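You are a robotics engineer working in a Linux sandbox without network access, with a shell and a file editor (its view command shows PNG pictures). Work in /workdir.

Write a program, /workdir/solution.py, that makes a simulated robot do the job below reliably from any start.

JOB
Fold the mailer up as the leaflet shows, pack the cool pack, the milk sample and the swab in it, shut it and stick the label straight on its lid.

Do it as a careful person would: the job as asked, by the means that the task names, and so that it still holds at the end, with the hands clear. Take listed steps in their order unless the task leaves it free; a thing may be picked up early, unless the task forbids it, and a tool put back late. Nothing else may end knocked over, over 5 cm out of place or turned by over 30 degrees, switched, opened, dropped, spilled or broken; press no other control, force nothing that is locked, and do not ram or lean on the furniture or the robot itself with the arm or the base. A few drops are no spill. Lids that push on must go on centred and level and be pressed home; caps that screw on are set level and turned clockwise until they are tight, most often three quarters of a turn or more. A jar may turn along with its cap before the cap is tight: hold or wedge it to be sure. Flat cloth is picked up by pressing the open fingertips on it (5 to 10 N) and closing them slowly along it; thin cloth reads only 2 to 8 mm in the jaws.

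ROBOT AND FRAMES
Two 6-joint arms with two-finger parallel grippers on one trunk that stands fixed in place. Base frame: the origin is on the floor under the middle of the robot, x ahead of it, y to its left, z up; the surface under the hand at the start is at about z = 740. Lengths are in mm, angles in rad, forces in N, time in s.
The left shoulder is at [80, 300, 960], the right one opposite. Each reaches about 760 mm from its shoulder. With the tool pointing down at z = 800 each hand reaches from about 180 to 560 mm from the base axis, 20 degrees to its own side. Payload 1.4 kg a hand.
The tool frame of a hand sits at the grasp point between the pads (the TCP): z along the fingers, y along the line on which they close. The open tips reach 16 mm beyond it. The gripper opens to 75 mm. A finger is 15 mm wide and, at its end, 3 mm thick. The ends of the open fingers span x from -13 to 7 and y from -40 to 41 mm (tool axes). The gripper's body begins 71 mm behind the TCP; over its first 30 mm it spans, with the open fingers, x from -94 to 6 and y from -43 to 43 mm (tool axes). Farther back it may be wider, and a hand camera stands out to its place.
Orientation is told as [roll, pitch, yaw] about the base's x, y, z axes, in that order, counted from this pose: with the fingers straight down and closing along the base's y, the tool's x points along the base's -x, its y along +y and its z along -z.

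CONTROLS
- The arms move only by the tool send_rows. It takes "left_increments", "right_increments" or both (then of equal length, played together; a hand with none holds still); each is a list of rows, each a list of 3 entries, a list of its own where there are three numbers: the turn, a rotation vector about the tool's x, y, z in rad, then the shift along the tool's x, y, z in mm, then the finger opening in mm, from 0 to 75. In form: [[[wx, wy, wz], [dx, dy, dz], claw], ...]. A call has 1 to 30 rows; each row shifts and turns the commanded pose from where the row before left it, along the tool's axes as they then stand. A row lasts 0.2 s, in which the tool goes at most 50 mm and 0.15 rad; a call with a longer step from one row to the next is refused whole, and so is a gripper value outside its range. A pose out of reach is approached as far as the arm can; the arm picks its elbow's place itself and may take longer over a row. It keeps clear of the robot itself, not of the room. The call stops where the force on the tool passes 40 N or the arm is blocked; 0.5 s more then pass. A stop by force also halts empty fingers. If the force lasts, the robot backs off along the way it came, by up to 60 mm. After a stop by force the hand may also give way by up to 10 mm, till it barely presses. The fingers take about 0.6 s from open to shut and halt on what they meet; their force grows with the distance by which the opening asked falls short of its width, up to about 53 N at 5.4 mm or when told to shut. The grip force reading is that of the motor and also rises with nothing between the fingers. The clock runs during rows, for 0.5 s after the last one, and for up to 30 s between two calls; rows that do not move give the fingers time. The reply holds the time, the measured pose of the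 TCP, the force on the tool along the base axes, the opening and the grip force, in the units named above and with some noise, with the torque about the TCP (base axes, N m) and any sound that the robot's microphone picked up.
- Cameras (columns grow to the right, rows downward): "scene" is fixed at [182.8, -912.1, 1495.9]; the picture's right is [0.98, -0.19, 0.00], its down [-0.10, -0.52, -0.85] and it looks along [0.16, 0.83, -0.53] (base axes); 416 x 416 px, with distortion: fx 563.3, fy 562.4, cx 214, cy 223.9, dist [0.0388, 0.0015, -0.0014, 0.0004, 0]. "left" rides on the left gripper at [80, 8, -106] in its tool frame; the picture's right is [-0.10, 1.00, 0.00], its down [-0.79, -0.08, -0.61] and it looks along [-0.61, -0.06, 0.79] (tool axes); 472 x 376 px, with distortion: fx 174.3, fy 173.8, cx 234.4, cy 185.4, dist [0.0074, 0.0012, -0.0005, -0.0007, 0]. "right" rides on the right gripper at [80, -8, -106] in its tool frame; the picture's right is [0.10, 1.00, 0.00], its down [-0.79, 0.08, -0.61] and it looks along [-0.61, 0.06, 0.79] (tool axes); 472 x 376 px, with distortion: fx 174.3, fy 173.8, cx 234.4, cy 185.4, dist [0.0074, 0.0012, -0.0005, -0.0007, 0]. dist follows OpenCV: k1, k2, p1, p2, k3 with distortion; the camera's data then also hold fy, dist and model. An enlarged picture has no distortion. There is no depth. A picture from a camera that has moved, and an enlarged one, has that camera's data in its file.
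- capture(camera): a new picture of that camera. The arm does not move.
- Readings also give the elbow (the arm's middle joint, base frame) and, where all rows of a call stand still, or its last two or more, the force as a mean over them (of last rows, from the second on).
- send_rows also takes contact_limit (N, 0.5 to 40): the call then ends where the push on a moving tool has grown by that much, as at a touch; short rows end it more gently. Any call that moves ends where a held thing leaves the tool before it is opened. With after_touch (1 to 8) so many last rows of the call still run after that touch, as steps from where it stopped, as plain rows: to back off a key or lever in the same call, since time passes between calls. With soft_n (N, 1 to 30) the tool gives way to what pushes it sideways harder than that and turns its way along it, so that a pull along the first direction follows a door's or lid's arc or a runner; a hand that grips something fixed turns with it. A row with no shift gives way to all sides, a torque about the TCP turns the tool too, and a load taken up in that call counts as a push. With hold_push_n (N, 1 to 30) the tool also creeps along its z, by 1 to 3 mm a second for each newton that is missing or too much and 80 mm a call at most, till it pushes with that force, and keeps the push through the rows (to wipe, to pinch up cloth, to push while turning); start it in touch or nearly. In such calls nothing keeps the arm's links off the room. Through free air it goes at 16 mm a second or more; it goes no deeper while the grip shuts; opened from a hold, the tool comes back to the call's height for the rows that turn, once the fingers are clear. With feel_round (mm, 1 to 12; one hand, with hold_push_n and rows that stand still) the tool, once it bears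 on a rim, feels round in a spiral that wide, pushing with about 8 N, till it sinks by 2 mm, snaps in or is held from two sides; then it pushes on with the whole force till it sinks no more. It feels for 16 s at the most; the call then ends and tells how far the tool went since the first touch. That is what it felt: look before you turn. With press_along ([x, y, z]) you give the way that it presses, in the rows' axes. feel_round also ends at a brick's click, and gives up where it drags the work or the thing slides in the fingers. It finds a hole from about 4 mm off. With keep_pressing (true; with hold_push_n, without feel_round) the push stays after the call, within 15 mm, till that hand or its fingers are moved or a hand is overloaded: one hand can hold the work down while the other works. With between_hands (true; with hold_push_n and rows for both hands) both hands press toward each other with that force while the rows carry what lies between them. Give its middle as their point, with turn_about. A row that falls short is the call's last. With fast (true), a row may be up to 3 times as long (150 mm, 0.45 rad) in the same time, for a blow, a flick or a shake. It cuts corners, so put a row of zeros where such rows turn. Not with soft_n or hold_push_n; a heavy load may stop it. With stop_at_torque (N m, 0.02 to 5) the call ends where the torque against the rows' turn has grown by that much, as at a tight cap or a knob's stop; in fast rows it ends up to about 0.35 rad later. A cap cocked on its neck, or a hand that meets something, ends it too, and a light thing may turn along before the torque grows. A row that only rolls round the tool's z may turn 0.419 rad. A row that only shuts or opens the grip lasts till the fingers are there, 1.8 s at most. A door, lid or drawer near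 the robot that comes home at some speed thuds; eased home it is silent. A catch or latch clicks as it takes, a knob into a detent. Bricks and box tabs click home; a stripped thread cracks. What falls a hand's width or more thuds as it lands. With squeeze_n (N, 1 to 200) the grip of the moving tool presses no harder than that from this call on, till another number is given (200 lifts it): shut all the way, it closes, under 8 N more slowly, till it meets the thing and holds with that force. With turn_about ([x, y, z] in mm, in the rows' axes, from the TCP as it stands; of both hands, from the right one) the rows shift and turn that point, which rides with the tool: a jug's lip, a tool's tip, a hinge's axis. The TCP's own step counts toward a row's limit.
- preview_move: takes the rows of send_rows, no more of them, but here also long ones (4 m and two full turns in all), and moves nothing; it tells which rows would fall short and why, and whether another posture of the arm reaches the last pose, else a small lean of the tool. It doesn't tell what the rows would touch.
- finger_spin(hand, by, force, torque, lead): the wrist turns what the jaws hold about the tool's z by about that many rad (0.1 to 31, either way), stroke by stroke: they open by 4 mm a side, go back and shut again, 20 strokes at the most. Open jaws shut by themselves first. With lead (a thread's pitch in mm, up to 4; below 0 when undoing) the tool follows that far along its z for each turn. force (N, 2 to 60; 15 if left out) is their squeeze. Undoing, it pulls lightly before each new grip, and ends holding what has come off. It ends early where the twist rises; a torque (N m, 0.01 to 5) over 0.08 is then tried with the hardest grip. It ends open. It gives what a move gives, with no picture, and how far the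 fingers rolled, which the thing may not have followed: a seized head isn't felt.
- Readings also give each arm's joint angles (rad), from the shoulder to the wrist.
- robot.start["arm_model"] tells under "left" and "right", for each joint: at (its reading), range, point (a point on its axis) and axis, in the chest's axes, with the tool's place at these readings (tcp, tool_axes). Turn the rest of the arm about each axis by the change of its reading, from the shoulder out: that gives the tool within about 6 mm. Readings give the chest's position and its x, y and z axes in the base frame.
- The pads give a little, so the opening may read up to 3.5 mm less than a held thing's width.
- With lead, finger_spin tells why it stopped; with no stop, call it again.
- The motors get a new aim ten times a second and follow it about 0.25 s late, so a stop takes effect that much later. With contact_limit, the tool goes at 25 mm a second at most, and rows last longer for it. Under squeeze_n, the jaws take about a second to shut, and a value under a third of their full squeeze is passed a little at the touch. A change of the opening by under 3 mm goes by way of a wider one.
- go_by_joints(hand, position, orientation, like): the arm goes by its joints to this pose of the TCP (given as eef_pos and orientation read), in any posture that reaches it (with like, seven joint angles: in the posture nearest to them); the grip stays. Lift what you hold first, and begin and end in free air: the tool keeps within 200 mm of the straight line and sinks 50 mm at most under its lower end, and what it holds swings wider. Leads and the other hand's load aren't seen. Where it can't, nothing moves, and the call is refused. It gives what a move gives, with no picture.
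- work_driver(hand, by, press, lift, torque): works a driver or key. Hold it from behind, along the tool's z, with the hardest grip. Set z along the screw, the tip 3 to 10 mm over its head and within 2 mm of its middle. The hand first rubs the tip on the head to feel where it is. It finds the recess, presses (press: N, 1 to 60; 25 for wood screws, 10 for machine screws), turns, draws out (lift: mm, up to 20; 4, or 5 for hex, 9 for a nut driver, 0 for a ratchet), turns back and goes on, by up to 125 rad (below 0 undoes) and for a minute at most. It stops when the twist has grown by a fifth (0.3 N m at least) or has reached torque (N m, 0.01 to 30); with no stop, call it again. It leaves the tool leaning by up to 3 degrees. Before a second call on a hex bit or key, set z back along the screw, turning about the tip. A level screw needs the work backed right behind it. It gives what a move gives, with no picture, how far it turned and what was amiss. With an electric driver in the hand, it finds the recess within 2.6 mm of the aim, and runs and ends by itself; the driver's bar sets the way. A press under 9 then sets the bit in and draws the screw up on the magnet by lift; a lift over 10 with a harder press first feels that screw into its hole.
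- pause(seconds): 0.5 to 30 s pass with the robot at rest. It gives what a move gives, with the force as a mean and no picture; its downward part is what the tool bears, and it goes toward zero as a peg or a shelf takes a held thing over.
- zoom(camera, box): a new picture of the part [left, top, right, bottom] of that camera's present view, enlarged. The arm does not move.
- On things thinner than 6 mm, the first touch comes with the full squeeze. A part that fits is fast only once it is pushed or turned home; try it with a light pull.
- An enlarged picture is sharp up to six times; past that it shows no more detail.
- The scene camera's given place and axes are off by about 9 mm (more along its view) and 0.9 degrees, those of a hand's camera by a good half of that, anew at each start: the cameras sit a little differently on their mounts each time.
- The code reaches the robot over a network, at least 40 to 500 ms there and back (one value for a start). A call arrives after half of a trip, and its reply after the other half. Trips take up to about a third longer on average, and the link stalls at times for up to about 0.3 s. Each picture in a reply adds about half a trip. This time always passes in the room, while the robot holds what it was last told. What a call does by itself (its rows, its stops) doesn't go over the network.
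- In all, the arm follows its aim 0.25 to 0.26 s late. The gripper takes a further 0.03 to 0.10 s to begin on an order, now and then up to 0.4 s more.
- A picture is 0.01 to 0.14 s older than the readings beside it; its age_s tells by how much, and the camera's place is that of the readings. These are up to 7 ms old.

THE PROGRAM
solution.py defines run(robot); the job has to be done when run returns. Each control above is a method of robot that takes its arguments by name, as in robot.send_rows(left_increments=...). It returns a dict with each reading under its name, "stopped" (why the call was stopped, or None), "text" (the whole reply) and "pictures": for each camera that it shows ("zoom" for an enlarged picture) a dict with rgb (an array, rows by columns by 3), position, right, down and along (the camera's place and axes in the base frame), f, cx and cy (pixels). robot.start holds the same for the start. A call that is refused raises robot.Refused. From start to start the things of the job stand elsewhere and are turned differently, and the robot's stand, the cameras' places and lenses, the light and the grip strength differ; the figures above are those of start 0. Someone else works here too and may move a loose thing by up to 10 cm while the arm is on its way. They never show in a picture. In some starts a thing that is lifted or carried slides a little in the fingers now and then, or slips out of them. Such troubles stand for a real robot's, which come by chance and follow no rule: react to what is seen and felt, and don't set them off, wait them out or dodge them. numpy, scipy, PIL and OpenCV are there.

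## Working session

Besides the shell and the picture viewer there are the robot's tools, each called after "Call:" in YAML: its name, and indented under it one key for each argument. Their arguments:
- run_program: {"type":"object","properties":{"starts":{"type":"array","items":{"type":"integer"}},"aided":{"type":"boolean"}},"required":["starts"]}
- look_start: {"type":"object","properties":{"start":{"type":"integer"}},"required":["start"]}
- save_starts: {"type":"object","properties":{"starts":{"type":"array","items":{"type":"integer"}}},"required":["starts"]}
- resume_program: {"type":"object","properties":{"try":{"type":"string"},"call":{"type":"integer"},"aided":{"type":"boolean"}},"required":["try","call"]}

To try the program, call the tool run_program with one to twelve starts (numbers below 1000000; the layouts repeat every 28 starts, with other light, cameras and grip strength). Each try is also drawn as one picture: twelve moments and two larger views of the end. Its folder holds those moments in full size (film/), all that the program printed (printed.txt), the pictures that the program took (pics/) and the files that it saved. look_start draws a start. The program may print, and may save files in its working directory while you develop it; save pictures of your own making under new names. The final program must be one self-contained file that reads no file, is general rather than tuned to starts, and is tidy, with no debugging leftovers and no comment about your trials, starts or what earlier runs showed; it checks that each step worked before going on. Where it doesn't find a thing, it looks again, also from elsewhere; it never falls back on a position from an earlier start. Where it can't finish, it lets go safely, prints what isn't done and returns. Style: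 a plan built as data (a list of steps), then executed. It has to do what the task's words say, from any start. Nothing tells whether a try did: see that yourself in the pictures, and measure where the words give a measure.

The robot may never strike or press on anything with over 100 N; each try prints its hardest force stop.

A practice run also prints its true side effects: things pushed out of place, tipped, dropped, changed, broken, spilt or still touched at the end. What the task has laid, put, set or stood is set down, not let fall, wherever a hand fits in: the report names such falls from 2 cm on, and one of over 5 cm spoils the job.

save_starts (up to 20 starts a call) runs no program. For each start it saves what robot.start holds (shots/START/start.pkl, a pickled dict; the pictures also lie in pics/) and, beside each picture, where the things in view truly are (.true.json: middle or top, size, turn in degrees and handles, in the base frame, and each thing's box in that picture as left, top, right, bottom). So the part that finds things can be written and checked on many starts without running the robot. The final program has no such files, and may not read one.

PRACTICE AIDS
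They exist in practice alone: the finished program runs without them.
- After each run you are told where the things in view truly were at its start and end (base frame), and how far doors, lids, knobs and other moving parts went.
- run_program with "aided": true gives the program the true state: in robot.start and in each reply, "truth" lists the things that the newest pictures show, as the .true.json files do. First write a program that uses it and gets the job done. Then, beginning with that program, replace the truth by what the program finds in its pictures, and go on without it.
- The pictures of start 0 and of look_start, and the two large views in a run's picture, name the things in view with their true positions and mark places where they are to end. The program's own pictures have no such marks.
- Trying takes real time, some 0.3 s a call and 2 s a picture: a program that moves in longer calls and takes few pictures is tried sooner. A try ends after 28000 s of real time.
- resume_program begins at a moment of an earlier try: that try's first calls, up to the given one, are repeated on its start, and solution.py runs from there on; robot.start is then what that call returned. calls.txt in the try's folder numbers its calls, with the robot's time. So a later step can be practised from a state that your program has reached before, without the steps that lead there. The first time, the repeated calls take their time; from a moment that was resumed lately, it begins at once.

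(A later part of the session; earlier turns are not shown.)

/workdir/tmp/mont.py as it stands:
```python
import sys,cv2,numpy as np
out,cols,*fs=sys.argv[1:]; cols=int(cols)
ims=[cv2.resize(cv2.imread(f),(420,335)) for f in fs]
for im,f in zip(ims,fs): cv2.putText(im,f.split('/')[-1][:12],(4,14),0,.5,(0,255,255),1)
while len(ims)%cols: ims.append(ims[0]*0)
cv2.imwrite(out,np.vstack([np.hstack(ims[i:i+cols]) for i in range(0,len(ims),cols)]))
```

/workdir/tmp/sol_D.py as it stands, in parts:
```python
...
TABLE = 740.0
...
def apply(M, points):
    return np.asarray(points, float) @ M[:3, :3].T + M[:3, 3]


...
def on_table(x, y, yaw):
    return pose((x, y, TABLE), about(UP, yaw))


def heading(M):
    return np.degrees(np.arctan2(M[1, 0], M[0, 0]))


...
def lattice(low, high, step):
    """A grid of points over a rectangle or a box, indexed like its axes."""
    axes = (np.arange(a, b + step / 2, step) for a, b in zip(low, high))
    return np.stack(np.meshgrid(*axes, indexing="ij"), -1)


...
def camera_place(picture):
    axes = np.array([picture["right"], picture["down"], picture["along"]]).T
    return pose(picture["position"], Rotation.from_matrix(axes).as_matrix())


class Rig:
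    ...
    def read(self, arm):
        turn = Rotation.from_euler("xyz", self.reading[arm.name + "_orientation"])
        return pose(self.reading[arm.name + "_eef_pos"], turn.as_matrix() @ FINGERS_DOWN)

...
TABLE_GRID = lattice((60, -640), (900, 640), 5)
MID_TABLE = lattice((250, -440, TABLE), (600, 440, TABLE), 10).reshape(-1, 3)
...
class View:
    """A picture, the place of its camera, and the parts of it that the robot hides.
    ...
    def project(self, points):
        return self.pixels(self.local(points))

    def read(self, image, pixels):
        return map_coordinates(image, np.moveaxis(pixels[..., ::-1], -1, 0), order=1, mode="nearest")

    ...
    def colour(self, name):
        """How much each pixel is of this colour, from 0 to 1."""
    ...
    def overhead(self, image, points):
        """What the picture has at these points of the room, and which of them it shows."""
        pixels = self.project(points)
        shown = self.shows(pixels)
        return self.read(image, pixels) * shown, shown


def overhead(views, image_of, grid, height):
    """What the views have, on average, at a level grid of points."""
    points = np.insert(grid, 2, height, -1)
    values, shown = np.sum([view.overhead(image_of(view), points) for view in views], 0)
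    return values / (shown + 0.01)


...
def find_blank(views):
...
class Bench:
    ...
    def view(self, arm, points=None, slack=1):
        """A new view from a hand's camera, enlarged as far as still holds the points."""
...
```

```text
truly, parts that move: mailer right outer wall turns from 90 (shut) to 0 (open) degrees: -0 at the start, -0 to 90.5 on the way, 89.5 at the end; mailer left inner wall turns from 90 (shut) to 0 (open) degrees: 0 at the start, 0 to 97.4 on the way, 94 at the end; mailer left wall top turns from 90 (shut) to 0 (open) degrees: 0 at the start, 0 to 95.1 on the way, 85.3 at the end; mailer right wall top turns from 90 (shut) to 0 (open) degrees: 0 at the start, -0.2 to 98.4 on the way, 93.1 at the end; mailer right front ear turns from 90 (shut) to 0 (open) degrees: -0 at the start, -46 to 158.4 on the way, 89.5 at the end; mailer left front ear turns from 90 (shut) to 0 (open) degrees: -0 at the start, -46 to 148.8 on the way, 89.5 at the end; mailer left outer wall turns from 90 (shut) to 0 (open) degrees: -0 at the start, -0 to 90.9 on the way, 89.5 at the end; mailer right inner wall turns from 90 (shut) to 0 (open) degrees: 0 at the start, 0 to 98.7 on the way, 86.3 at the end

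start 290: the program ran to its end; ended at 1123 s after 650 calls; force stops 0; side effects: none; picture: runs/110_start290/film.png
truly, at the start (base frame, mm): mailer middle [320.0, -18.0, 741.0], turned -105.0 degrees; cool pack middle [420.0, 240.0, 750.0], turned 73.0 degrees; mailer inside top [324.0, -19.0, 743.0], turned -105.0 degrees; milk sample middle [519.0, 135.0, 757.0], turned -55.0 degrees; swab middle [599.0, 239.0, 748.0], turned -113.0 degrees; label middle [535.0, -385.0, 815.0], turned -75.0 degrees; mailer right front ear middle [206.0, -105.0, 741.0], turned to -0.0 degrees (shut 90.0, open 0.0); mailer right outer wall middle [289.0, -135.0, 741.0], turned to -0.0 degrees (shut 90.0, open 0.0); mailer front wall middle [234.0, 5.0, 741.0], turned to 0.0 degrees (shut 90.0, open 0.0); mailer right wall top middle [280.0, -168.0, 741.0], turned to 0.0 degrees (shut 90.0, open 0.0); mailer right inner wall middle [271.0, -200.0, 741.0], turned to 0.0 degrees (shut 90.0, open 0.0); mailer right back ear middle [376.0, -150.0, 741.0], turned to 0.0 degrees (shut 90.0, open 0.0); mailer left front ear middle [264.0, 115.0, 741.0], turned to -0.0 degrees (shut 90.0, open 0.0); mailer left wall top middle [360.0, 132.0, 741.0], turned to 0.0 degrees (shut 90.0, open 0.0); mailer back wall middle [407.0, -41.0, 741.0], turned to -0.0 degrees (shut 90.0, open 0.0); mailer left inner wall middle [369.0, 164.0, 741.0], turned to 0.0 degrees (shut 90.0, open 0.0)
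truly, at the end (base frame, mm): mailer middle [367.0, 10.0, 741.0], turned -97.0 degrees; cool pack middle [371.0, -20.0, 753.0], turned -7.0 degrees; mailer inside top [371.0, 9.0, 743.0], turned -97.0 degrees; milk sample middle [363.0, 48.0, 760.0], turned -62.0 degrees; swab middle [361.0, -7.0, 771.0], turned -48.0 degrees; label middle [361.0, -2.0, 801.0], turned -97.0 degrees; mailer left wall top middle [378.0, 97.0, 802.0], turned to 91.8 degrees (shut 90.0, open 0.0); mailer left front ear middle [343.0, 101.0, 773.0], turned to 89.5 degrees (shut 90.0, open 0.0); mailer right wall top middle [356.0, -77.0, 802.0], turned to 92.3 degrees (shut 90.0, open 0.0); mailer left outer wall middle [378.0, 100.0, 772.0], turned to 89.5 degrees (shut 90.0, open 0.0); mailer left inner wall middle [377.0, 93.0, 772.0], turned to 87.5 degrees (shut 90.0, open 0.0); mailer left lid wing middle [383.0, 86.0, 777.0], turned to 94.0 degrees (shut 90.0, open 0.0); mailer left back ear middle [413.0, 93.0, 773.0], turned to 89.5 degrees (shut 90.0, open 0.0); mailer right outer wall middle [356.0, -80.0, 772.0], turned to 89.5 degrees (shut 90.0, open 0.0); mailer right back ear middle [391.0, -81.0, 773.0], turned to 89.5 degrees (shut 90.0, open 0.0); mailer right front ear middle [321.0, -73.0, 773.0], turned to 89.5 degrees (shut 90.0, open 0.0)
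truly, parts that move: mailer right front ear turns from 90 (shut) to 0 (open) degrees: -0 at the start, -52.4 to 153.8 on the way, 89.5 at the end; mailer right outer wall turns from 90 (shut) to 0 (open) degrees: -0 at the start, -0 to 90.6 on the way, 89.5 at the end; mailer front wall turns from 90 (shut) to 0 (open) degrees: 0 at the start, 0 to 153.1 on the way, 85.1 at the end; mailer right wall top turns from 90 (shut) to 0 (open) degrees: 0 at the start, 0 to 98.8 on the way, 92.3 at the end; mailer right inner wall turns from 90 (shut) to 0 (open) degrees: 0 at the start, 0 to 100.1 on the way, 87.1 at the end; mailer right back ear turns from 90 (shut) to 0 (open) degrees: 0 at the start, 0 to 152.7 on the way, 89.5 at the end; mailer left front ear turns from 90 (shut) to 0 (open) degrees: -0 at the start, -52.4 to 150.9 on the way, 89.5 at the end; mailer left wall top turns from 90 (shut) to 0 (open) degrees: 0 at the start, -0.3 to 94.1 on the way, 91.8 at the end

start 294: the program ran to its end; ended at 1243 s after 655 calls; force stops 0; side effects: none; picture: runs/110_start294/film.png
truly, at the start (base frame, mm): mailer middle [424.0, 53.0, 741.0], turned -54.0 degrees; cool pack middle [416.0, 331.0, 750.0], turned -82.0 degrees; mailer inside top [428.0, 55.0, 743.0], turned -54.0 degrees; milk sample middle [309.0, 314.0, 757.0], turned 7.0 degrees; swab middle [561.0, 375.0, 748.0], turned -41.0 degrees; label middle [512.0, -341.0, 815.0], turned -101.0 degrees; mailer left inner wall middle [312.0, 204.0, 741.0], turned to 0.0 degrees (shut 90.0, open 0.0); mailer left wall top middle [332.0, 178.0, 741.0], turned to 0.0 degrees (shut 90.0, open 0.0); mailer left back ear middle [428.0, 196.0, 741.0], turned to 0.0 degrees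 (shut 90.0, open 0.0); mailer front wall middle [353.0, 0.0, 741.0], turned to 0.0 degrees (shut 90.0, open 0.0); mailer left outer wall middle [352.0, 150.0, 741.0], turned to -0.0 degrees (shut 90.0, open 0.0); mailer left front ear middle [286.0, 92.0, 741.0], turned to -0.0 degrees (shut 90.0, open 0.0); mailer left lid wing middle [507.0, 241.0, 741.0], turned to 0.0 degrees (shut 90.0, open 0.0); mailer right front ear middle [421.0, -91.0, 741.0], turned to -0.0 degrees (shut 90.0, open 0.0); mailer back wall middle [497.0, 106.0, 741.0], turned to -0.0 degrees (shut 90.0, open 0.0); mailer right outer wall middle [497.0, -45.0, 741.0], turned to -0.0 degrees (shut 90.0, open 0.0)
truly, at the end (base frame, mm): mailer middle [357.0, 17.0, 741.0], turned -96.0 degrees; cool pack middle [353.0, -13.0, 753.0], turned 175.0 degrees; mailer inside top [361.0, 16.0, 743.0], turned -96.0 degrees; milk sample middle [358.0, 57.0, 760.0], turned -60.0 degrees; swab middle [352.0, 2.0, 771.0], turned -48.0 degrees; label middle [360.0, 3.0, 802.0], turned -96.0 degrees; mailer left wall top middle [366.0, 104.0, 803.0], turned to 86.8 degrees (shut 90.0, open 0.0); mailer left front ear middle [331.0, 107.0, 773.0], turned to 89.5 degrees (shut 90.0, open 0.0); mailer left outer wall middle [366.0, 107.0, 772.0], turned to 89.5 degrees (shut 90.0, open 0.0); mailer right wall top middle [348.0, -71.0, 802.0], turned to 91.3 degrees (shut 90.0, open 0.0); mailer left inner wall middle [365.0, 100.0, 773.0], turned to 92.5 degrees (shut 90.0, open 0.0); mailer left lid wing middle [372.0, 95.0, 777.0], turned to 90.6 degrees (shut 90.0, open 0.0); mailer left back ear middle [401.0, 100.0, 773.0], turned to 89.5 degrees (shut 90.0, open 0.0); label feeder middle [549.0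, -348.0, 777.0], turned -101.0 degrees; mailer right outer wall middle [347.0, -74.0, 772.0], turned to 89.5 degrees (shut 90.0, open 0.0); black lead middle [388.0, -480.0, 743.0]
truly, parts that move: mailer left inner wall turns from 90 (shut) to 0 (open) degrees: 0 at the start, 0 to 99.7 on the way, 92.5 at the end; mailer left wall top turns from 90 (shut) to 0 (open) degrees: 0 at the start, -0.5 to 94.5 on the way, 86.8 at the end; mailer left back ear turns from 90 (shut) to 0 (open) degrees: 0 at the start, 0 to 148.6 on the way, 89.5 at the end; mailer front wall turns from 90 (shut) to 0 (open) degrees: 0 at the start, 0 to 147.7 on the way, 85.4 at the end; mailer left outer wall turns from 90 (shut) to 0 (open) degrees: -0 at the start, -0 to 90.8 on the way, 89.5 at the end; mailer left front ear turns from 90 (shut) to 0 (open) degrees: -0 at the start, -30.8 to 148.9 on the way, 89.5 at the end; mailer left lid wing turns from 90 (shut) to 0 (open) degrees: 0 at the start, 0 to 153.8 on the way, 90.6 at the end; mailer right front ear turns from 90 (shut) to 0 (open) degrees: -0 at the start, -30.8 to 154.9 on the way, 89.5 at the end

start 299: the program ran to its end; ended at 1401 s after 680 calls; force stops 1, the hardest at 40 N; side effects: none; picture: runs/110_start299/film.png
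truly, at the start (base frame, mm): mailer middle [331.0, -69.0, 741.0], turned -103.0 degrees; cool pack middle [279.0, 256.0, 750.0], turned 86.0 degrees; mailer inside top [335.0, -70.0, 743.0], turned -103.0 degrees; milk sample middle [407.0, 241.0, 757.0], turned -34.0 degrees; swab middle [545.0, 206.0, 748.0], turned 131.0 degrees; label middle [422.0, -390.0, 815.0], turned -106.0 degrees; mailer front wall middle [244.0, -49.0, 741.0], turned to 0.0 degrees (shut 90.0, open 0.0); mailer right outer wall middle [304.0, -188.0, 741.0], turned to -0.0 degrees (shut 90.0, open 0.0); mailer back wall middle [419.0, -89.0, 741.0], turned to -0.0 degrees (shut 90.0, open 0.0); mailer right front ear middle [220.0, -160.0, 741.0], turned to -0.0 degrees (shut 90.0, open 0.0); mailer right wall top middle [297.0, -221.0, 741.0], turned to 0.0 degrees (shut 90.0, open 0.0); mailer right back ear middle [392.0, -200.0, 741.0], turned to 0.0 degrees (shut 90.0, open 0.0); mailer left outer wall middle [358.0, 49.0, 741.0], turned to -0.0 degrees (shut 90.0, open 0.0); mailer right inner wall middle [289.0, -253.0, 741.0], turned to 0.0 degrees (shut 90.0, open 0.0); mailer left front ear middle [271.0, 61.0, 741.0], turned to -0.0 degrees (shut 90.0, open 0.0); mailer left back ear middle [443.0, 22.0, 741.0], turned to 0.0 degrees (shut 90.0, open 0.0)
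truly, at the end (base frame, mm): mailer middle [363.0, 0.0, 741.0], turned -93.0 degrees; mailer inside top [367.0, 0.0, 743.0], turned -93.0 degrees; milk sample middle [366.0, 41.0, 760.0], turned -157.0 degrees; swab middle [363.0, -13.0, 771.0], turned 135.0 degrees; label middle [362.0, -15.0, 801.0], turned -94.0 degrees; label feeder middle [458.0, -400.0, 777.0], turned -106.0 degrees; mailer left wall top middle [367.0, 87.0, 803.0], turned to 88.7 degrees (shut 90.0, open 0.0); mailer right wall top middle [359.0, -88.0, 803.0], turned to 89.6 degrees (shut 90.0, open 0.0); mailer left front ear middle [332.0, 89.0, 773.0], turned to 89.5 degrees (shut 90.0, open 0.0); mailer left outer wall middle [368.0, 91.0, 772.0], turned to 89.5 degrees (shut 90.0, open 0.0); mailer right outer wall middle [358.0, -91.0, 772.0], turned to 89.5 degrees (shut 90.0, open 0.0); mailer right front ear middle [323.0, -86.0, 773.0], turned to 89.5 degrees (shut 90.0, open 0.0); mailer left inner wall middle [367.0, 84.0, 773.0], turned to 90.6 degrees (shut 90.0, open 0.0); mailer left lid wing middle [374.0, 78.0, 777.0], turned to 92.8 degrees (shut 90.0, open 0.0); mailer right back ear middle [394.0, -90.0, 773.0], turned to 89.5 degrees (shut 90.0, open 0.0); mailer left back ear middle [403.0, 86.0, 773.0], turned to 89.5 degrees (shut 90.0, open 0.0)
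truly, parts that move: mailer front wall turns from 90 (shut) to 0 (open) degrees: 0 at the start, 0 to 152 on the way, 85.2 at the end; mailer right outer wall turns from 90 (shut) to 0 (open) degrees: -0 at the start, -0 to 90.5 on the way, 89.5 at the end; mailer back wall turns from 90 (shut) to 0 (open) degrees: -0 at the start, -0 to 90.4 on the way, 84.3 at the end; mailer right front ear turns from 90 (shut) to 0 (open) degrees: -0 at the start, -48.3 to 153.6 on the way, 89.5 at the end; mailer right wall top turns from 90 (shut) to 0 (open) degrees: 0 at the start, -0.2 to 97.9 on the way, 89.6 at the end; mailer right back ear turns from 90 (shut) to 0 (open) degrees: 0 at the start, 0 to 152.4 on the way, 89.5 at the end; mailer left outer wall turns from 90 (shut) to 0 (open) degrees: -0 at the start, -0 to 90.5 on the way, 89.5 at the end; mailer right inner wall turns from 90 (shut) to 0 (open) degrees: 0 at the start, 0 to 99.8 on the way, 89.8 at the end
Trying to lift the left back ear: a move ended early (stopped in row 6 (right hand): the force on the tool passed its limit at 40 N (the readings are from after the stop); the commanded pose is now the measured one).

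start 300: the program ran to its end; ended at 1198 s after 670 calls; force stops 0; side effects: none; picture: runs/110_start300/film.png
truly, at the start (base frame, mm): mailer middle [322.0, -101.0, 741.0], turned -90.0 degrees; cool pack middle [577.0, 114.0, 750.0], turned -100.0 degrees; mailer inside top [326.0, -101.0, 743.0], turned -90.0 degrees; milk sample middle [313.0, 180.0, 757.0], turned 135.0 degrees; swab middle [430.0, 139.0, 748.0], turned 157.0 degrees; label middle [342.0, -446.0, 815.0], turned -122.0 degrees; mailer left inner wall middle [323.0, 88.0, 741.0], turned to 0.0 degrees (shut 90.0, open 0.0); mailer right outer wall middle [321.0, -222.0, 741.0], turned to -0.0 degrees (shut 90.0, open 0.0); mailer left wall top middle [323.0, 55.0, 741.0], turned to 0.0 degrees (shut 90.0, open 0.0); mailer right wall top middle [321.0, -256.0, 741.0], turned to 0.0 degrees (shut 90.0, open 0.0); mailer right back ear middle [410.0, -215.0, 741.0], turned to 0.0 degrees (shut 90.0, open 0.0); mailer left outer wall middle [323.0, 21.0, 741.0], turned to -0.0 degrees (shut 90.0, open 0.0); mailer right inner wall middle [321.0, -289.0, 741.0], turned to 0.0 degrees (shut 90.0, open 0.0); mailer right front ear middle [233.0, -214.0, 741.0], turned to -0.0 degrees (shut 90.0, open 0.0); mailer back wall middle [412.0, -101.0, 741.0], turned to -0.0 degrees (shut 90.0, open 0.0); mailer left front ear middle [234.0, 13.0, 741.0], turned to -0.0 degrees (shut 90.0, open 0.0)
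truly, at the end (base frame, mm): mailer middle [346.0, -8.0, 741.0], turned -96.0 degrees; cool pack middle [353.0, -34.0, 753.0], turned -9.0 degrees; mailer inside top [350.0, -8.0, 743.0], turned -96.0 degrees; swab middle [344.0, -26.0, 771.0], turned 134.0 degrees; label middle [348.0, -21.0, 802.0], turned -95.0 degrees; label feeder middle [374.0, -466.0, 777.0], turned -122.0 degrees; mailer right wall top middle [337.0, -95.0, 802.0], turned to 92.6 degrees (shut 90.0, open 0.0); mailer left wall top middle [355.0, 80.0, 802.0], turned to 92.1 degrees (shut 90.0, open 0.0); mailer right outer wall middle [337.0, -98.0, 772.0], turned to 89.5 degrees (shut 90.0, open 0.0); mailer right back ear middle [373.0, -98.0, 773.0], turned to 89.5 degrees (shut 90.0, open 0.0); mailer right inner wall middle [338.0, -91.0, 772.0], turned to 86.8 degrees (shut 90.0, open 0.0); mailer right lid wing middle [345.0, -86.0, 777.0], turned to 94.3 degrees (shut 90.0, open 0.0); mailer right front ear middle [303.0, -91.0, 773.0], turned to 89.5 degrees (shut 90.0, open 0.0); mailer left front ear middle [320.0, 83.0, 773.0], turned to 89.5 degrees (shut 90.0, open 0.0); mailer left outer wall middle [355.0, 83.0, 772.0], turned to 89.5 degrees (shut 90.0, open 0.0); mailer left inner wall middle [355.0, 76.0, 772.0], turned to 87.2 degrees (shut 90.0, open 0.0)
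truly, parts that move: mailer left inner wall turns from 90 (shut) to 0 (open) degrees: 0 at the start, 0 to 99.8 on the way, 87.2 at the end; mailer right outer wall turns from 90 (shut) to 0 (open) degrees: -0 at the start, -0 to 90.4 on the way, 89.5 at the end; mailer left wall top turns from 90 (shut) to 0 (open) degrees: 0 at the start, -0.1 to 94.7 on the way, 92.1 at the end; mailer right wall top turns from 90 (shut) to 0 (open) degrees: 0 at the start, -0.3 to 98.4 on the way, 92.6 at the end; mailer right back ear turns from 90 (shut) to 0 (open) degrees: 0 at the start, 0 to 150.4 on the way, 89.5 at the end; mailer left outer wall turns from 90 (shut) to 0 (open) degrees: -0 at the start, -0 to 90.9 on the way, 89.5 at the end; mailer right inner wall turns from 90 (shut) to 0 (open) degrees: 0 at the start, 0 to 100.3 on the way, 86.8 at the end; mailer right front ear turns from 90 (shut) to 0 (open) degrees: -0 at the start, -46 to 155 on the way, 89.5 at the end

start 304: the program ran to its end; ended at 1488 s after 908 calls; force stops 1, the hardest at 40 N; side effects: none; picture: runs/110_start304/film.png
truly, at the start (base frame, mm): mailer middle [286.0, -107.0, 741.0], turned -106.0 degrees; cool pack middle [310.0, 281.0, 750.0], turned 20.0 degrees; mailer inside top [290.0, -108.0, 743.0], turned -106.0 degrees; milk sample middle [266.0, 157.0, 757.0], turned 73.0 degrees; swab middle [477.0, 161.0, 748.0], turned 125.0 degrees; label middle [436.0, -439.0, 815.0], turned -102.0 degrees; mailer right back ear middle [340.0, -241.0, 741.0], turned to 0.0 degrees (shut 90.0, open 0.0); mailer left inner wall middle [339.0, 74.0, 741.0], turned to 0.0 degrees (shut 90.0, open 0.0); mailer right outer wall middle [253.0, -224.0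, 741.0], turned to -0.0 degrees (shut 90.0, open 0.0); mailer left wall top middle [330.0, 42.0, 741.0], turned to 0.0 degrees (shut 90.0, open 0.0); mailer back wall middle [373.0, -132.0, 741.0], turned to -0.0 degrees (shut 90.0, open 0.0); mailer right wall top middle [243.0, -256.0, 741.0], turned to 0.0 degrees (shut 90.0, open 0.0); mailer right lid wing middle [429.0, -255.0, 741.0], turned to 0.0 degrees (shut 90.0, open 0.0); mailer left outer wall middle [320.0, 10.0, 741.0], turned to -0.0 degrees (shut 90.0, open 0.0); mailer left front ear middle [233.0, 27.0, 741.0], turned to -0.0 degrees (shut 90.0, open 0.0); mailer right inner wall middle [234.0, -288.0, 741.0], turned to 0.0 degrees (shut 90.0, open 0.0)
truly, at the end (base frame, mm): mailer middle [354.0, 11.0, 741.0], turned -97.0 degrees; cool pack middle [357.0, -18.0, 753.0], turned -8.0 degrees; mailer inside top [358.0, 11.0, 743.0], turned -97.0 degrees; swab middle [351.0, -6.0, 771.0], turned 132.0 degrees; label middle [481.0, -448.0, 816.0], turned -102.0 degrees; mailer left wall top middle [364.0, 98.0, 803.0], turned to 90.3 degrees (shut 90.0, open 0.0); mailer left front ear middle [329.0, 102.0, 773.0], turned to 89.5 degrees (shut 90.0, open 0.0); mailer left outer wall middle [364.0, 102.0, 772.0], turned to 89.5 degrees (shut 90.0, open 0.0); mailer right wall top middle [344.0, -76.0, 802.0], turned to 93.2 degrees (shut 90.0, open 0.0); label feeder middle [473.0, -447.0, 777.0], turned -102.0 degrees; mailer left inner wall middle [363.0, 95.0, 772.0], turned to 89.0 degrees (shut 90.0, open 0.0); mailer left lid wing middle [369.0, 87.0, 777.0], turned to 95.0 degrees (shut 90.0, open 0.0); mailer left back ear middle [399.0, 94.0, 773.0], turned to 89.5 degrees (shut 90.0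, open 0.0); mailer right outer wall middle [343.0, -79.0, 772.0], turned to 89.5 degrees (shut 90.0, open 0.0); mailer right back ear middle [379.0, -80.0, 773.0], turned to 89.5 degrees (shut 90.0, open 0.0); mailer right front ear middle [309.0, -72.0, 773.0], turned to 89.5 degrees (shut 90.0, open 0.0)
truly, parts that move: mailer right back ear turns from 90 (shut) to 0 (open) degrees: 0 at the start, 0 to 149.7 on the way, 89.5 at the end; mailer left inner wall turns from 90 (shut) to 0 (open) degrees: 0 at the start, 0 to 99.3 on the way, 89 at the end; mailer right outer wall turns from 90 (shut) to 0 (open) degrees: -0 at the start, -0 to 90.4 on the way, 89.5 at the end; mailer left wall top turns from 90 (shut) to 0 (open) degrees: 0 at the start, 0 to 95.2 on the way, 90.3 at the end; mailer back wall turns from 90 (shut) to 0 (open) degrees: -0 at the start, -0 to 90.4 on the way, 84.9 at the end; mailer right wall top turns from 90 (shut) to 0 (open) degrees: 0 at the start, 0 to 98.4 on the way, 93.2 at the end; mailer right lid wing turns from 90 (shut) to 0 (open) degrees: 0 at the start, 0 to 158.4 on the way, 93.3 at the end; mailer left outer wall turns from 90 (shut) to 0 (open) degrees: -0 at the start, -11.4 to 90.7 on the way, 89.5 at the end
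Trying to fold the left front ear in: the left front ear stands at only 2 degrees.
Trying to stick the label on the lid: the label isn't on the lid.
Trying to stick the label on the lid: the label isn't to be seen.
Trying to stick the label on the lid: the label isn't to be seen.
Trying to stick the label on the lid: the label isn't to be seen.
Not done: stick the label on the lid; make sure that the label lies straight.

start 307: the program ran to its end; ended at 1424 s after 812 calls; force stops 0; side effects: none; picture: runs/110_start307/film.png
truly, at the start (base frame, mm): mailer middle [273.0, -6.0, 741.0], turned -112.0 degrees; cool pack middle [350.0, 280.0, 750.0], turned -177.0 degrees; mailer inside top [277.0, -7.0, 743.0], turned -112.0 degrees; milk sample middle [227.0, 316.0, 757.0], turned 172.0 degrees; swab middle [521.0, 151.0, 748.0], turned 177.0 degrees; label middle [519.0, -383.0, 815.0], turned -52.0 degrees; mailer left inner wall middle [345.0, 169.0, 741.0], turned to 0.0 degrees (shut 90.0, open 0.0); mailer right back ear middle [311.0, -144.0, 741.0], turned to 0.0 degrees (shut 90.0, open 0.0); mailer left wall top middle [332.0, 138.0, 741.0], turned to 0.0 degrees (shut 90.0, open 0.0); mailer back wall middle [356.0, -40.0, 741.0], turned to -0.0 degrees (shut 90.0, open 0.0); mailer left outer wall middle [320.0, 107.0, 741.0], turned to -0.0 degrees (shut 90.0, open 0.0); mailer right outer wall middle [227.0, -118.0, 741.0], turned to -0.0 degrees (shut 90.0, open 0.0); mailer right lid wing middle [399.0, -168.0, 741.0], turned to 0.0 degrees (shut 90.0, open 0.0); mailer right wall top middle [214.0, -149.0, 741.0], turned to 0.0 degrees (shut 90.0, open 0.0); mailer lid middle [437.0, -73.0, 741.0], turned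 to -0.0 degrees (shut 90.0, open 0.0); mailer left front ear middle [235.0, 133.0, 741.0], turned to -0.0 degrees (shut 90.0, open 0.0)
truly, at the end (base frame, mm): mailer middle [377.0, -9.0, 741.0], turned -74.0 degrees; mailer inside top [381.0, -8.0, 743.0], turned -74.0 degrees; milk sample middle [362.0, 27.0, 760.0], turned -171.0 degrees; swab middle [385.0, -31.0, 771.0], turned 154.0 degrees; label middle [374.0, -27.0, 801.0], turned -74.0 degrees; mailer left wall top middle [352.0, 75.0, 803.0], turned to 85.3 degrees (shut 90.0, open 0.0); mailer right wall top middle [401.0, -93.0, 802.0], turned to 93.6 degrees (shut 90.0, open 0.0); mailer right front ear middle [367.0, -103.0, 773.0], turned to 89.5 degrees (shut 90.0, open 0.0); mailer left back ear middle [387.0, 85.0, 773.0], turned to 89.5 degrees (shut 90.0, open 0.0); mailer left outer wall middle [352.0, 78.0, 772.0], turned to 89.5 degrees (shut 90.0, open 0.0); mailer left inner wall middle [354.0, 72.0, 773.0], turned to 94.0 degrees (shut 90.0, open 0.0); mailer left lid wing middle [362.0, 68.0, 777.0], turned to 94.2 degrees (shut 90.0, open 0.0); mailer right outer wall middle [402.0, -97.0, 772.0], turned to 89.5 degrees (shut 90.0, open 0.0); mailer left front ear middle [319.0, 65.0, 773.0], turned to 89.5 degrees (shut 90.0, open 0.0); label feeder middle [548.0, -360.0, 777.0], turned -52.0 degrees; mailer right inner wall middle [400.0, -90.0, 772.0], turned to 85.8 degrees (shut 90.0, open 0.0)
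truly, parts that move: mailer left inner wall turns from 90 (shut) to 0 (open) degrees: 0 at the start, 0 to 99.9 on the way, 94 at the end; mailer right back ear turns from 90 (shut) to 0 (open) degrees: 0 at the start, 0 to 149.5 on the way, 89.5 at the end; mailer left wall top turns from 90 (shut) to 0 (open) degrees: 0 at the start, -0.1 to 97.2 on the way, 85.3 at the end; mailer back wall turns from 90 (shut) to 0 (open) degrees: -0 at the start, -0 to 91.2 on the way, 84.9 at the end; mailer left outer wall turns from 90 (shut) to 0 (open) degrees: -0 at the start, -0 to 90.6 on the way, 89.5 at the end; mailer right outer wall turns from 90 (shut) to 0 (open) degrees: -0 at the start, -0 to 90.4 on the way, 89.5 at the end; mailer right lid wing turns from 90 (shut) to 0 (open) degrees: 0 at the start, -1.3 to 154.1 on the way, 90.7 at the end; mailer right wall top turns from 90 (shut) to 0 (open) degrees: 0 at the start, -0.2 to 99 on the way, 93.6 at the end
```

```bash
cd /workdir; cat runs/110_start283/calls.txt | tr '\n' ';'; ls runs/110_start283/pics; sed -n 88,120p src/e_vision.py; sed -n 272,284p src/e_vision.py; cd runs/110_start283/pics; python /workdir/tmp/mont.py /workdir/tmp/m.png 3 $(ls *.png | head -9); cd /workdir; awk '$1>=700 && $1<=800' runs/110_start304/calls.txt | tr '\n' ';'; ls runs/110_start304/pics/*.png | awk -F/ '{print $NF}' | sort -n | tail -62 | head -25 | tr '\n' ' '
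```

```text
1 0.1 s capture;2 0.4 s capture;3 0.7 s capture;4 1.6 s preview_move;5 3.7 s send_rows;6 5.1 s capture;7 5.3 s capture;8 5.6 s capture;9 6.3 s preview_move;10 7.1 s send_rows;11 8.5 s capture;12 8.8 s capture;13 9.1 s capture;14 10.0 s preview_move;15 10.9 s send_rows;16 12.3 s capture;17 12.5 s capture;18 12.8 s capture;19 13.8 s preview_move;20 14.6 s send_rows;21 16.2 s preview_move;22 18.3 s send_rows;23 18.5 s preview_move;24 19.4 s send_rows;000_left.json
000_left.png
000_right.json
000_right.png
000_scene.json
000_scene.png
001_scene.json
001_scene.png
002_left.json
002_left.png
003_right.json
003_right.png
006_scene.json
006_scene.png
007_left.json
007_left.png
008_right.json
008_right.png
011_scene.json
011_scene.png
012_left.json
012_left.png
013_right.json
013_right.png
016_scene.json
016_scene.png
017_left.json
017_left.png
018_right.json
018_right.png


def overhead(views, image_of, grid, height):
    """What the views have, on average, at a level grid of points."""
    points = np.insert(grid, 2, height, -1)
    values, shown = np.sum([view.overhead(image_of(view), points) for view in views], 0)
    return values / (shown + 0.01)


def best_match(grid, maps, template, size, yaws):
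    """Where on the grid and how turned a template fits the maps best, and how well (1 at the most)."""
    step = grid[1, 0, 0] - grid[0, 0, 0]
    square = step * lattice((-(size // step),) * 2, (size // step,) * 2, 1)
    found = []
    for yaw in yaws:
        scores = np.min([cv2.filter2D(np.float32(layer), -1, np.float32(kernel / kernel.clip(0).sum()))
                         for layer, kernel in zip(maps, template(square @ about(UP, yaw)[:2, :2]))], 0)
        found.append((scores.max(), *grid[np.unravel_index(scores.argmax(), scores.shape)], yaw))
    score, x, y, yaw = max(found)
    return on_table(x, y, yaw), score


def find_blank(views):
    def template(points):
        card = (panel_at(points) >= 0).astype(np.uint8)
        return [2.5 * card - 1.5 * cv2.dilate(card, np.ones((13, 13)))]

    card = overhead(views, lambda view: (view.colour("pale") - view.colour("wood")) / 2, TABLE_GRID, TABLE)
    return best_match(TABLE_GRID, [card], template, 330, range(-180, 180, 4))


def mark_template(mark, points, soft):
    """Above zero just inside the mark's outline, below zero just outside it."""
def swivel_to_blank(view, box):
    """Turns a camera that may be off by some degrees till the blank's outline fits roughly."""
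    turns = np.tile(np.eye(4), (1089, 1, 1))
    rotvecs = 1.6 * lattice((-5, -5, -4), (5, 5, 4), 1).reshape(-1, 3)
    turns[:, :3, :3] = Rotation.from_rotvec(rotvecs, degrees=True).as_matrix()
    scores = outline_fit(view, box.edges(view.eye), view.place @ turns @ inverse(view.place), 7)
    view.move_to(view.place @ inverse(turns[scores.argmax()]))


FINGERTIPS = np.array([(4.6, -39.75, 15.5), (4.6, 39.75, 15.5)])


def find_fingertips(view, mount):
700 1140.0 s send_rows;701 1143.2 s send_rows;702 1143.5 s preview_move;703 1147.4 s send_rows;704 1147.7 s preview_move;705 1152.1 s send_rows;706 1152.2 s zoom;707 1152.5 s zoom;708 1154.4 s preview_move;709 1157.9 s send_rows;710 1159.5 s send_rows;711 1159.8 s preview_move;712 1164.8 s send_rows;713 1168.5 s send_rows;714 1175.5 s send_rows;715 1179.5 s send_rows;716 1182.2 s send_rows;717 1183.5 s send_rows;718 1183.9 s preview_move;719 1189.8 s send_rows;720 1191.2 s preview_move;721 1194.7 s send_rows;722 1194.9 s zoom;723 1195.1 s zoom;724 1196.8 s preview_move;725 1200.2 s send_rows;726 1201.7 s send_rows;727 1202.2 s preview_move;728 1207.4 s send_rows;729 1213.9 s send_rows;730 1220.0 s send_rows;731 1225.6 s pause;732 1226.9 s send_rows;733 1229.8 s send_rows;734 1230.1 s preview_move;735 1234.1 s send_rows;736 1234.3 s preview_move;737 1237.5 s send_rows;738 1237.6 s zoom;739 1237.9 s zoom;740 1239.5 s preview_move;741 1242.6 s send_rows;742 1242.8 s zoom;743 1243.4 s preview_move;744 1248.2 s send_rows;745 1252.1 s send_rows;746 1253.0 s send_rows;747 1257.8 s send_rows;748 1258.7 s go_by_joints;749 1259.3 s preview_move;750 1264.0 s send_rows;751 1270.0 s send_rows;752 1270.9 s go_by_joints;753 1271.4 s preview_move;754 1275.3 s send_rows;755 1277.3 s send_rows;756 1282.6 s send_rows;757 1284.3 s send_rows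;758 1286.9 s preview_move;759 1292.5 s send_rows;760 1292.8 s preview_move;761 1294.5 s send_rows;762 1296.5 s send_rows;763 1298.2 s send_rows;764 1298.5 s preview_move;765 1302.8 s send_rows;766 1303.1 s preview_move;767 1304.8 s send_rows;768 1305.0 s zoom;769 1305.3 s zoom;770 1305.8 s preview_move;771 1306.6 s send_rows;772 1306.9 s preview_move;773 1307.8 s send_rows;774 1307.9 s zoom;775 1308.2 s zoom;776 1309.2 s preview_move;777 1312.3 s send_rows;778 1312.5 s zoom;779 1313.0 s preview_move;780 1318.2 s send_rows;781 1318.3 s capture;782 1318.7 s preview_move;783 1321.0 s send_rows;784 1321.2 s capture;785 1321.6 s preview_move;786 1325.5 s send_rows;787 1325.7 s capture;788 1327.1 s preview_move;789 1330.3 s send_rows;790 1330.4 s zoom;791 1330.9 s preview_move;792 1333.3 s send_rows;793 1333.4 s capture;794 1333.8 s preview_move;795 1336.2 s send_rows;796 1336.4 s capture;797 1336.8 s preview_move;798 1341.2 s send_rows;799 1341.3 s capture;800 1342.8 s preview_move;710_zoom.png 711_zoom.png 714_zoom.png 717_zoom.png 731_zoom.png 732_zoom.png 747_zoom.png 748_zoom.png 764_zoom.png 765_zoom.png 781_zoom.png 782_zoom.png 798_zoom.png 799_zoom.png 802_zoom.png 829_zoom.png 830_zoom.png 835_zoom.png 836_zoom.png 839_zoom.png 842_right.png 845_right.png 848_right.png 851_zoom.png 854_right.png 
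```

View /workdir/tmp/m.png

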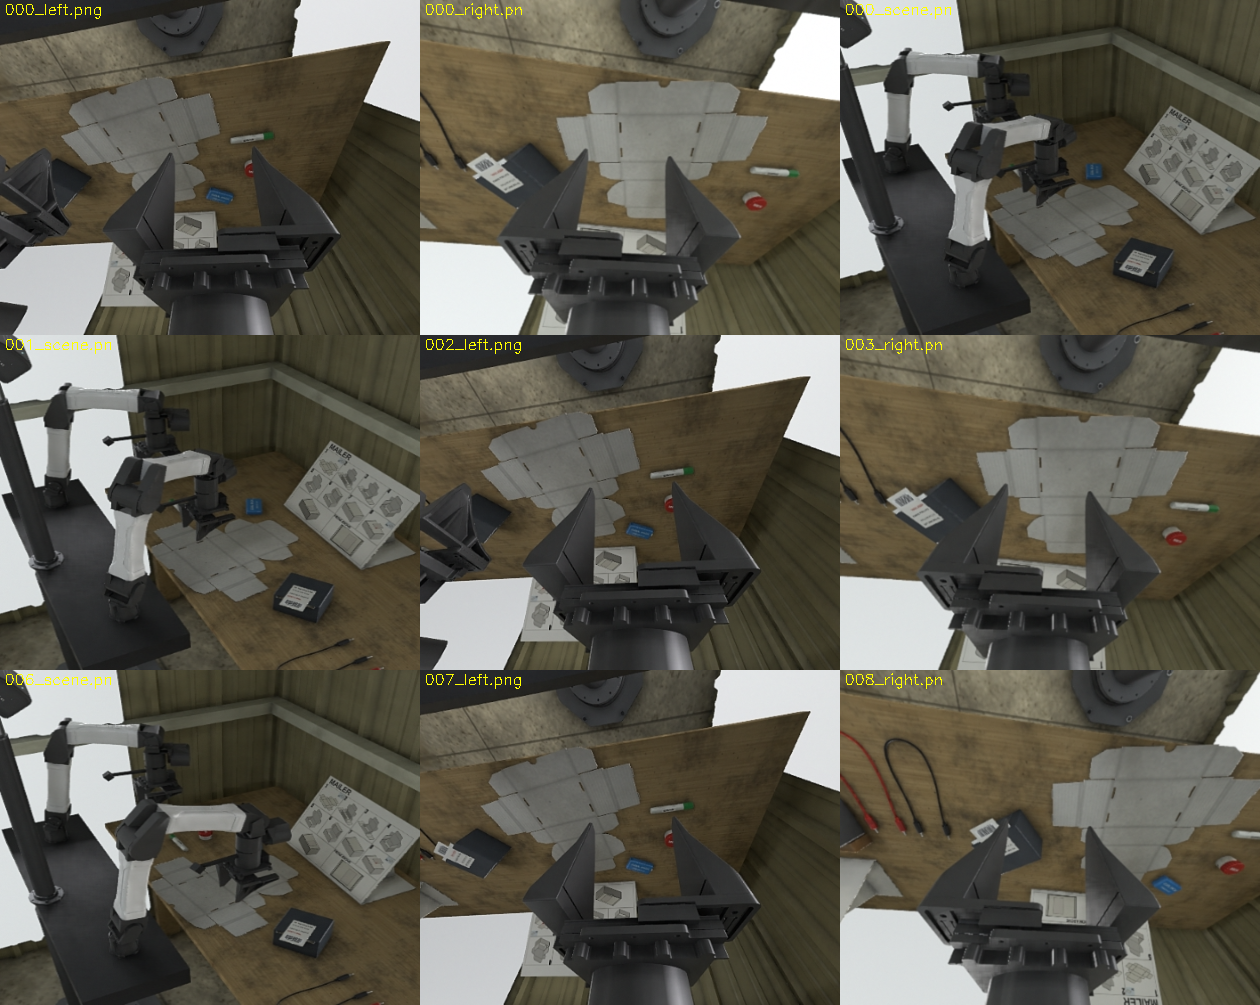

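View /workdir/runs/110_start304/film.png

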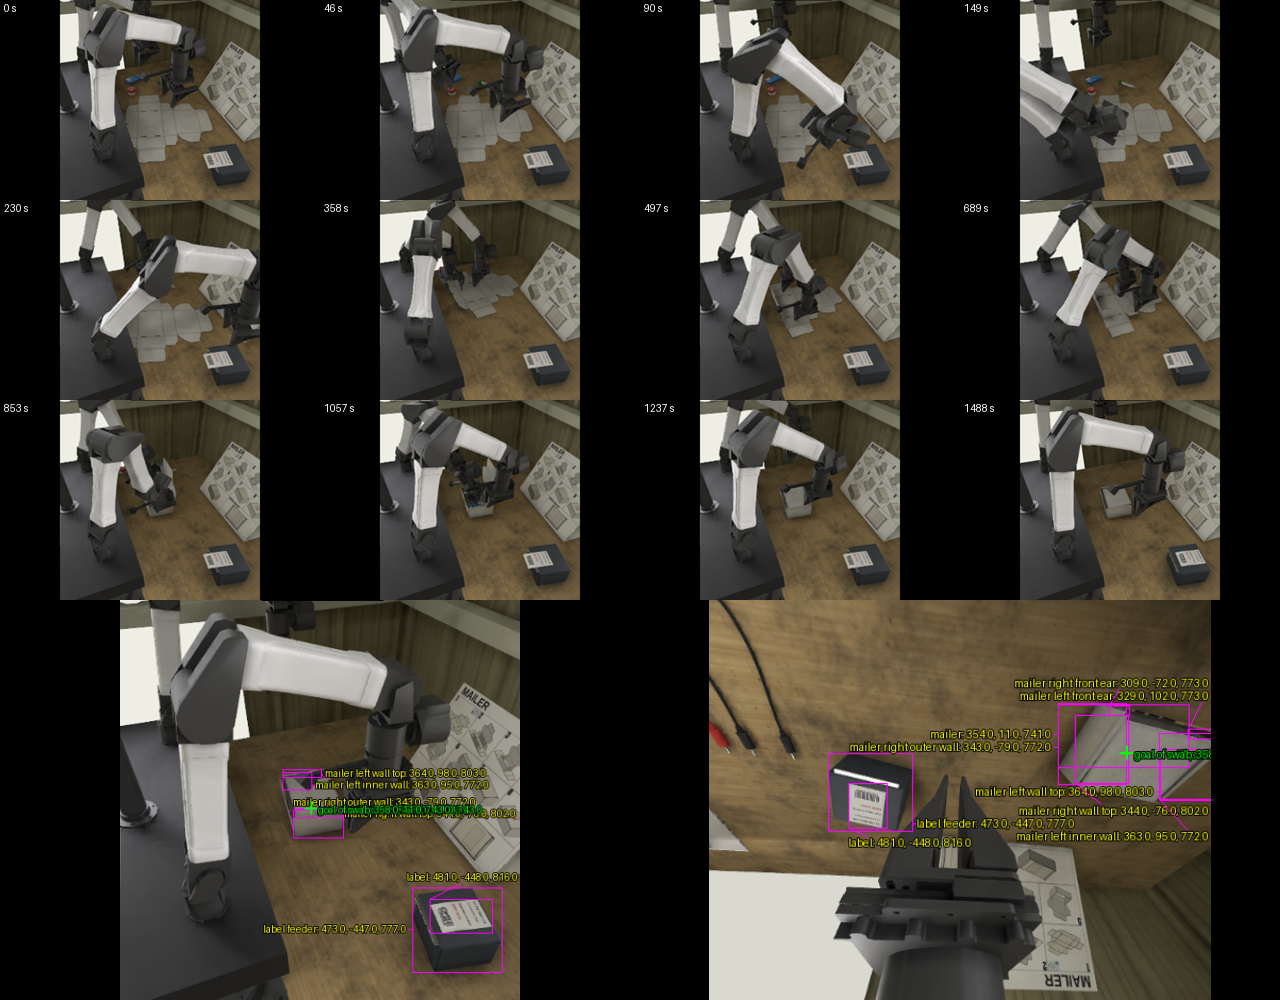

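```bash
cd /workdir/tmp; cat > f283.py <<'E'
import sys,json; sys.path.insert(0,'/workdir/tmp')
from sol_D import *
d='/workdir/runs/110_start283/pics/'
def V_(f):
    p=json.load(open(d+f+'.json')); p['rgb']=cv2.imread(d+f+'.png')[...,::-1]; return View(p,camera_place(p))
for fs in (['001_scene','002_left','003_right'],['006_scene','007_left','008_right']):
    vs=[V_(f) for f in fs]
    for sub in ([0],[1],[2],[0,1,2]):
        pl,sc=find_blank([vs[i] for i in sub]); print(sub,pl[:2,3],round(heading(pl)),round(sc,2))
vs=[V_(f) for f in ['001_scene','002_left','003_right']]
ims=[]
for sub in ([0],[1],[2],[0,1,2]):
    c=overhead([vs[i] for i in sub], lambda view: (view.colour("pale") - view.colour("wood")) / 2, TABLE_GRID, TABLE)
    ims.append(cv2.resize(np.uint8(np.clip(c*250+128,0,255)),None,fx=2,fy=2))
cv2.imwrite('m.png',np.vstack([np.hstack(ims[:2]),np.hstack(ims[2:])]))
print(TABLE_GRID[0,0],TABLE_GRID[-1,-1])
for v in vs: 
    P=apply(on_table(379,-66,8),lattice((-50,-80,0),(50,80,0),10).reshape(-1,3)); px=v.project(P)
    print([round(float(np.median(v.read(m,px))),2) for m in (v.warmth,v.red,v.green,v.blue)], np.median(v.overhead(v.warmth,MID_TABLE)[0]))
E
python f283.py; sed -n 1,11p ../src/e_vision.py; sed -n 45,88p ../src/e_vision.py; grep -n "LABEL_MARKS\|FEEDER\|LABEL_LEVEL" -A3 ../src/c_things.py | head -40
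```

```text
[0] [ 375. -130.] 8 0.68
[1] [395. -50.] 8 0.62
[2] [400. -55.] 4 0.56
[0, 1, 2] [400. -55.] 8 0.44
[0] [ 375. -130.] 8 0.56
[1] [395. -50.] 8 0.62
[2] [400. -60.] 8 0.53
[0, 1, 2] [400. -55.] 8 0.41
[  60. -640.] [900. 640.]
[-0.05, 0.31, 0.34, 0.36] -0.0476663
[-0.06, 0.45, 0.46, 0.5] 0.15052122
[-0.06, 0.38, 0.41, 0.44] 0.0
# ---------------------------------------------------------------- seeing

USUAL_TINT = vec(0.02, 0, -0.08)
TABLE_GRID = lattice((60, -640), (900, 640), 5)
MID_TABLE = lattice((250, -440, TABLE), (600, 440, TABLE), 10).reshape(-1, 3)


def ramp(values, low, high):
    return ((values - low) / (high - low)).clip(0, 1)



    def project(self, points):
        return self.pixels(self.local(points))

    def read(self, image, pixels):
        return map_coordinates(image, np.moveaxis(pixels[..., ::-1], -1, 0), order=1, mode="nearest")

    def shows(self, pixels):
        inside = ((pixels > 2) & (pixels < np.subtract(self.hidden.shape[::-1], 3))).all(-1)
        column, row = np.moveaxis(np.where(inside[..., None], pixels, 0).astype(int), -1, 0)
        return inside & (self.hidden[row, column] == 0)

    def hide(self, points, radius):
        local = self.local(points)
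        local = local[local[:, 2] > 25 + 2 * radius]
        for (x, y), far in zip(self.pixels(local).clip(-5000, 5000), local):
            size = radius * self.focal[0] * norm(far) / far[2] ** 2
            cv2.circle(self.hidden, (int(x), int(y)), int(min(size, 300)) + 1, 1, -1)

    def colour(self, name):
        """How much each pixel is of this colour, from 0 to 1."""
        if name == "red":
            return ramp(self.red - self.green, 0.3, 0.6)
        if name == "green":
            return ramp(self.green - self.red, 0.1, 0.4) * ramp(self.green - self.blue, 0.03, 0.13)
        if name == "blue":
            return ramp(-self.warmth, 0.25, 0.6)
        if name == "wood":
            return ramp(self.warmth, 0.12, 0.32) * (1 - self.colour("red"))
        grey = (1 - ramp(abs(self.warmth), 0.15, 0.32)) * (1 - self.colour("green"))
        return grey * (ramp(self.green, -0.15, 0.1) if name == "pale" else ramp(-self.green, -0.1, 0.15))

    def tint_at(self, points):
        pixels = self.project(points)
        pixels = pixels[self.shows(pixels)]
        layers = self.red, self.green, self.blue
        return self.tint + [np.median(self.read(layer - self.green, pixels)) for layer in layers]

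    def overhead(self, image, points):
        """What the picture has at these points of the room, and which of them it shows."""
        pixels = self.project(points)
        shown = self.shows(pixels)
        return self.read(image, pixels) * shown, shown

45:LABEL_MARKS = [Mark("pale", 0, 0, 90, 60), Mark("dark", 0, 74, 40, 100, outlined=False)]
46:LABEL_LEVEL = TABLE + 75
47:FEEDER = np.vstack([block(126, 120, 75) + (37, 0, -75), block(100, 70, 4)])
48-
49-LEAFLET = lattice((0, -220, 0), (0, 220, 330), 14).reshape(-1, 3) @ about(V, 12).T
50-WALL = lattice((100, 0, TABLE), (760, 0, 1300), 20).reshape(-1, 3)
```

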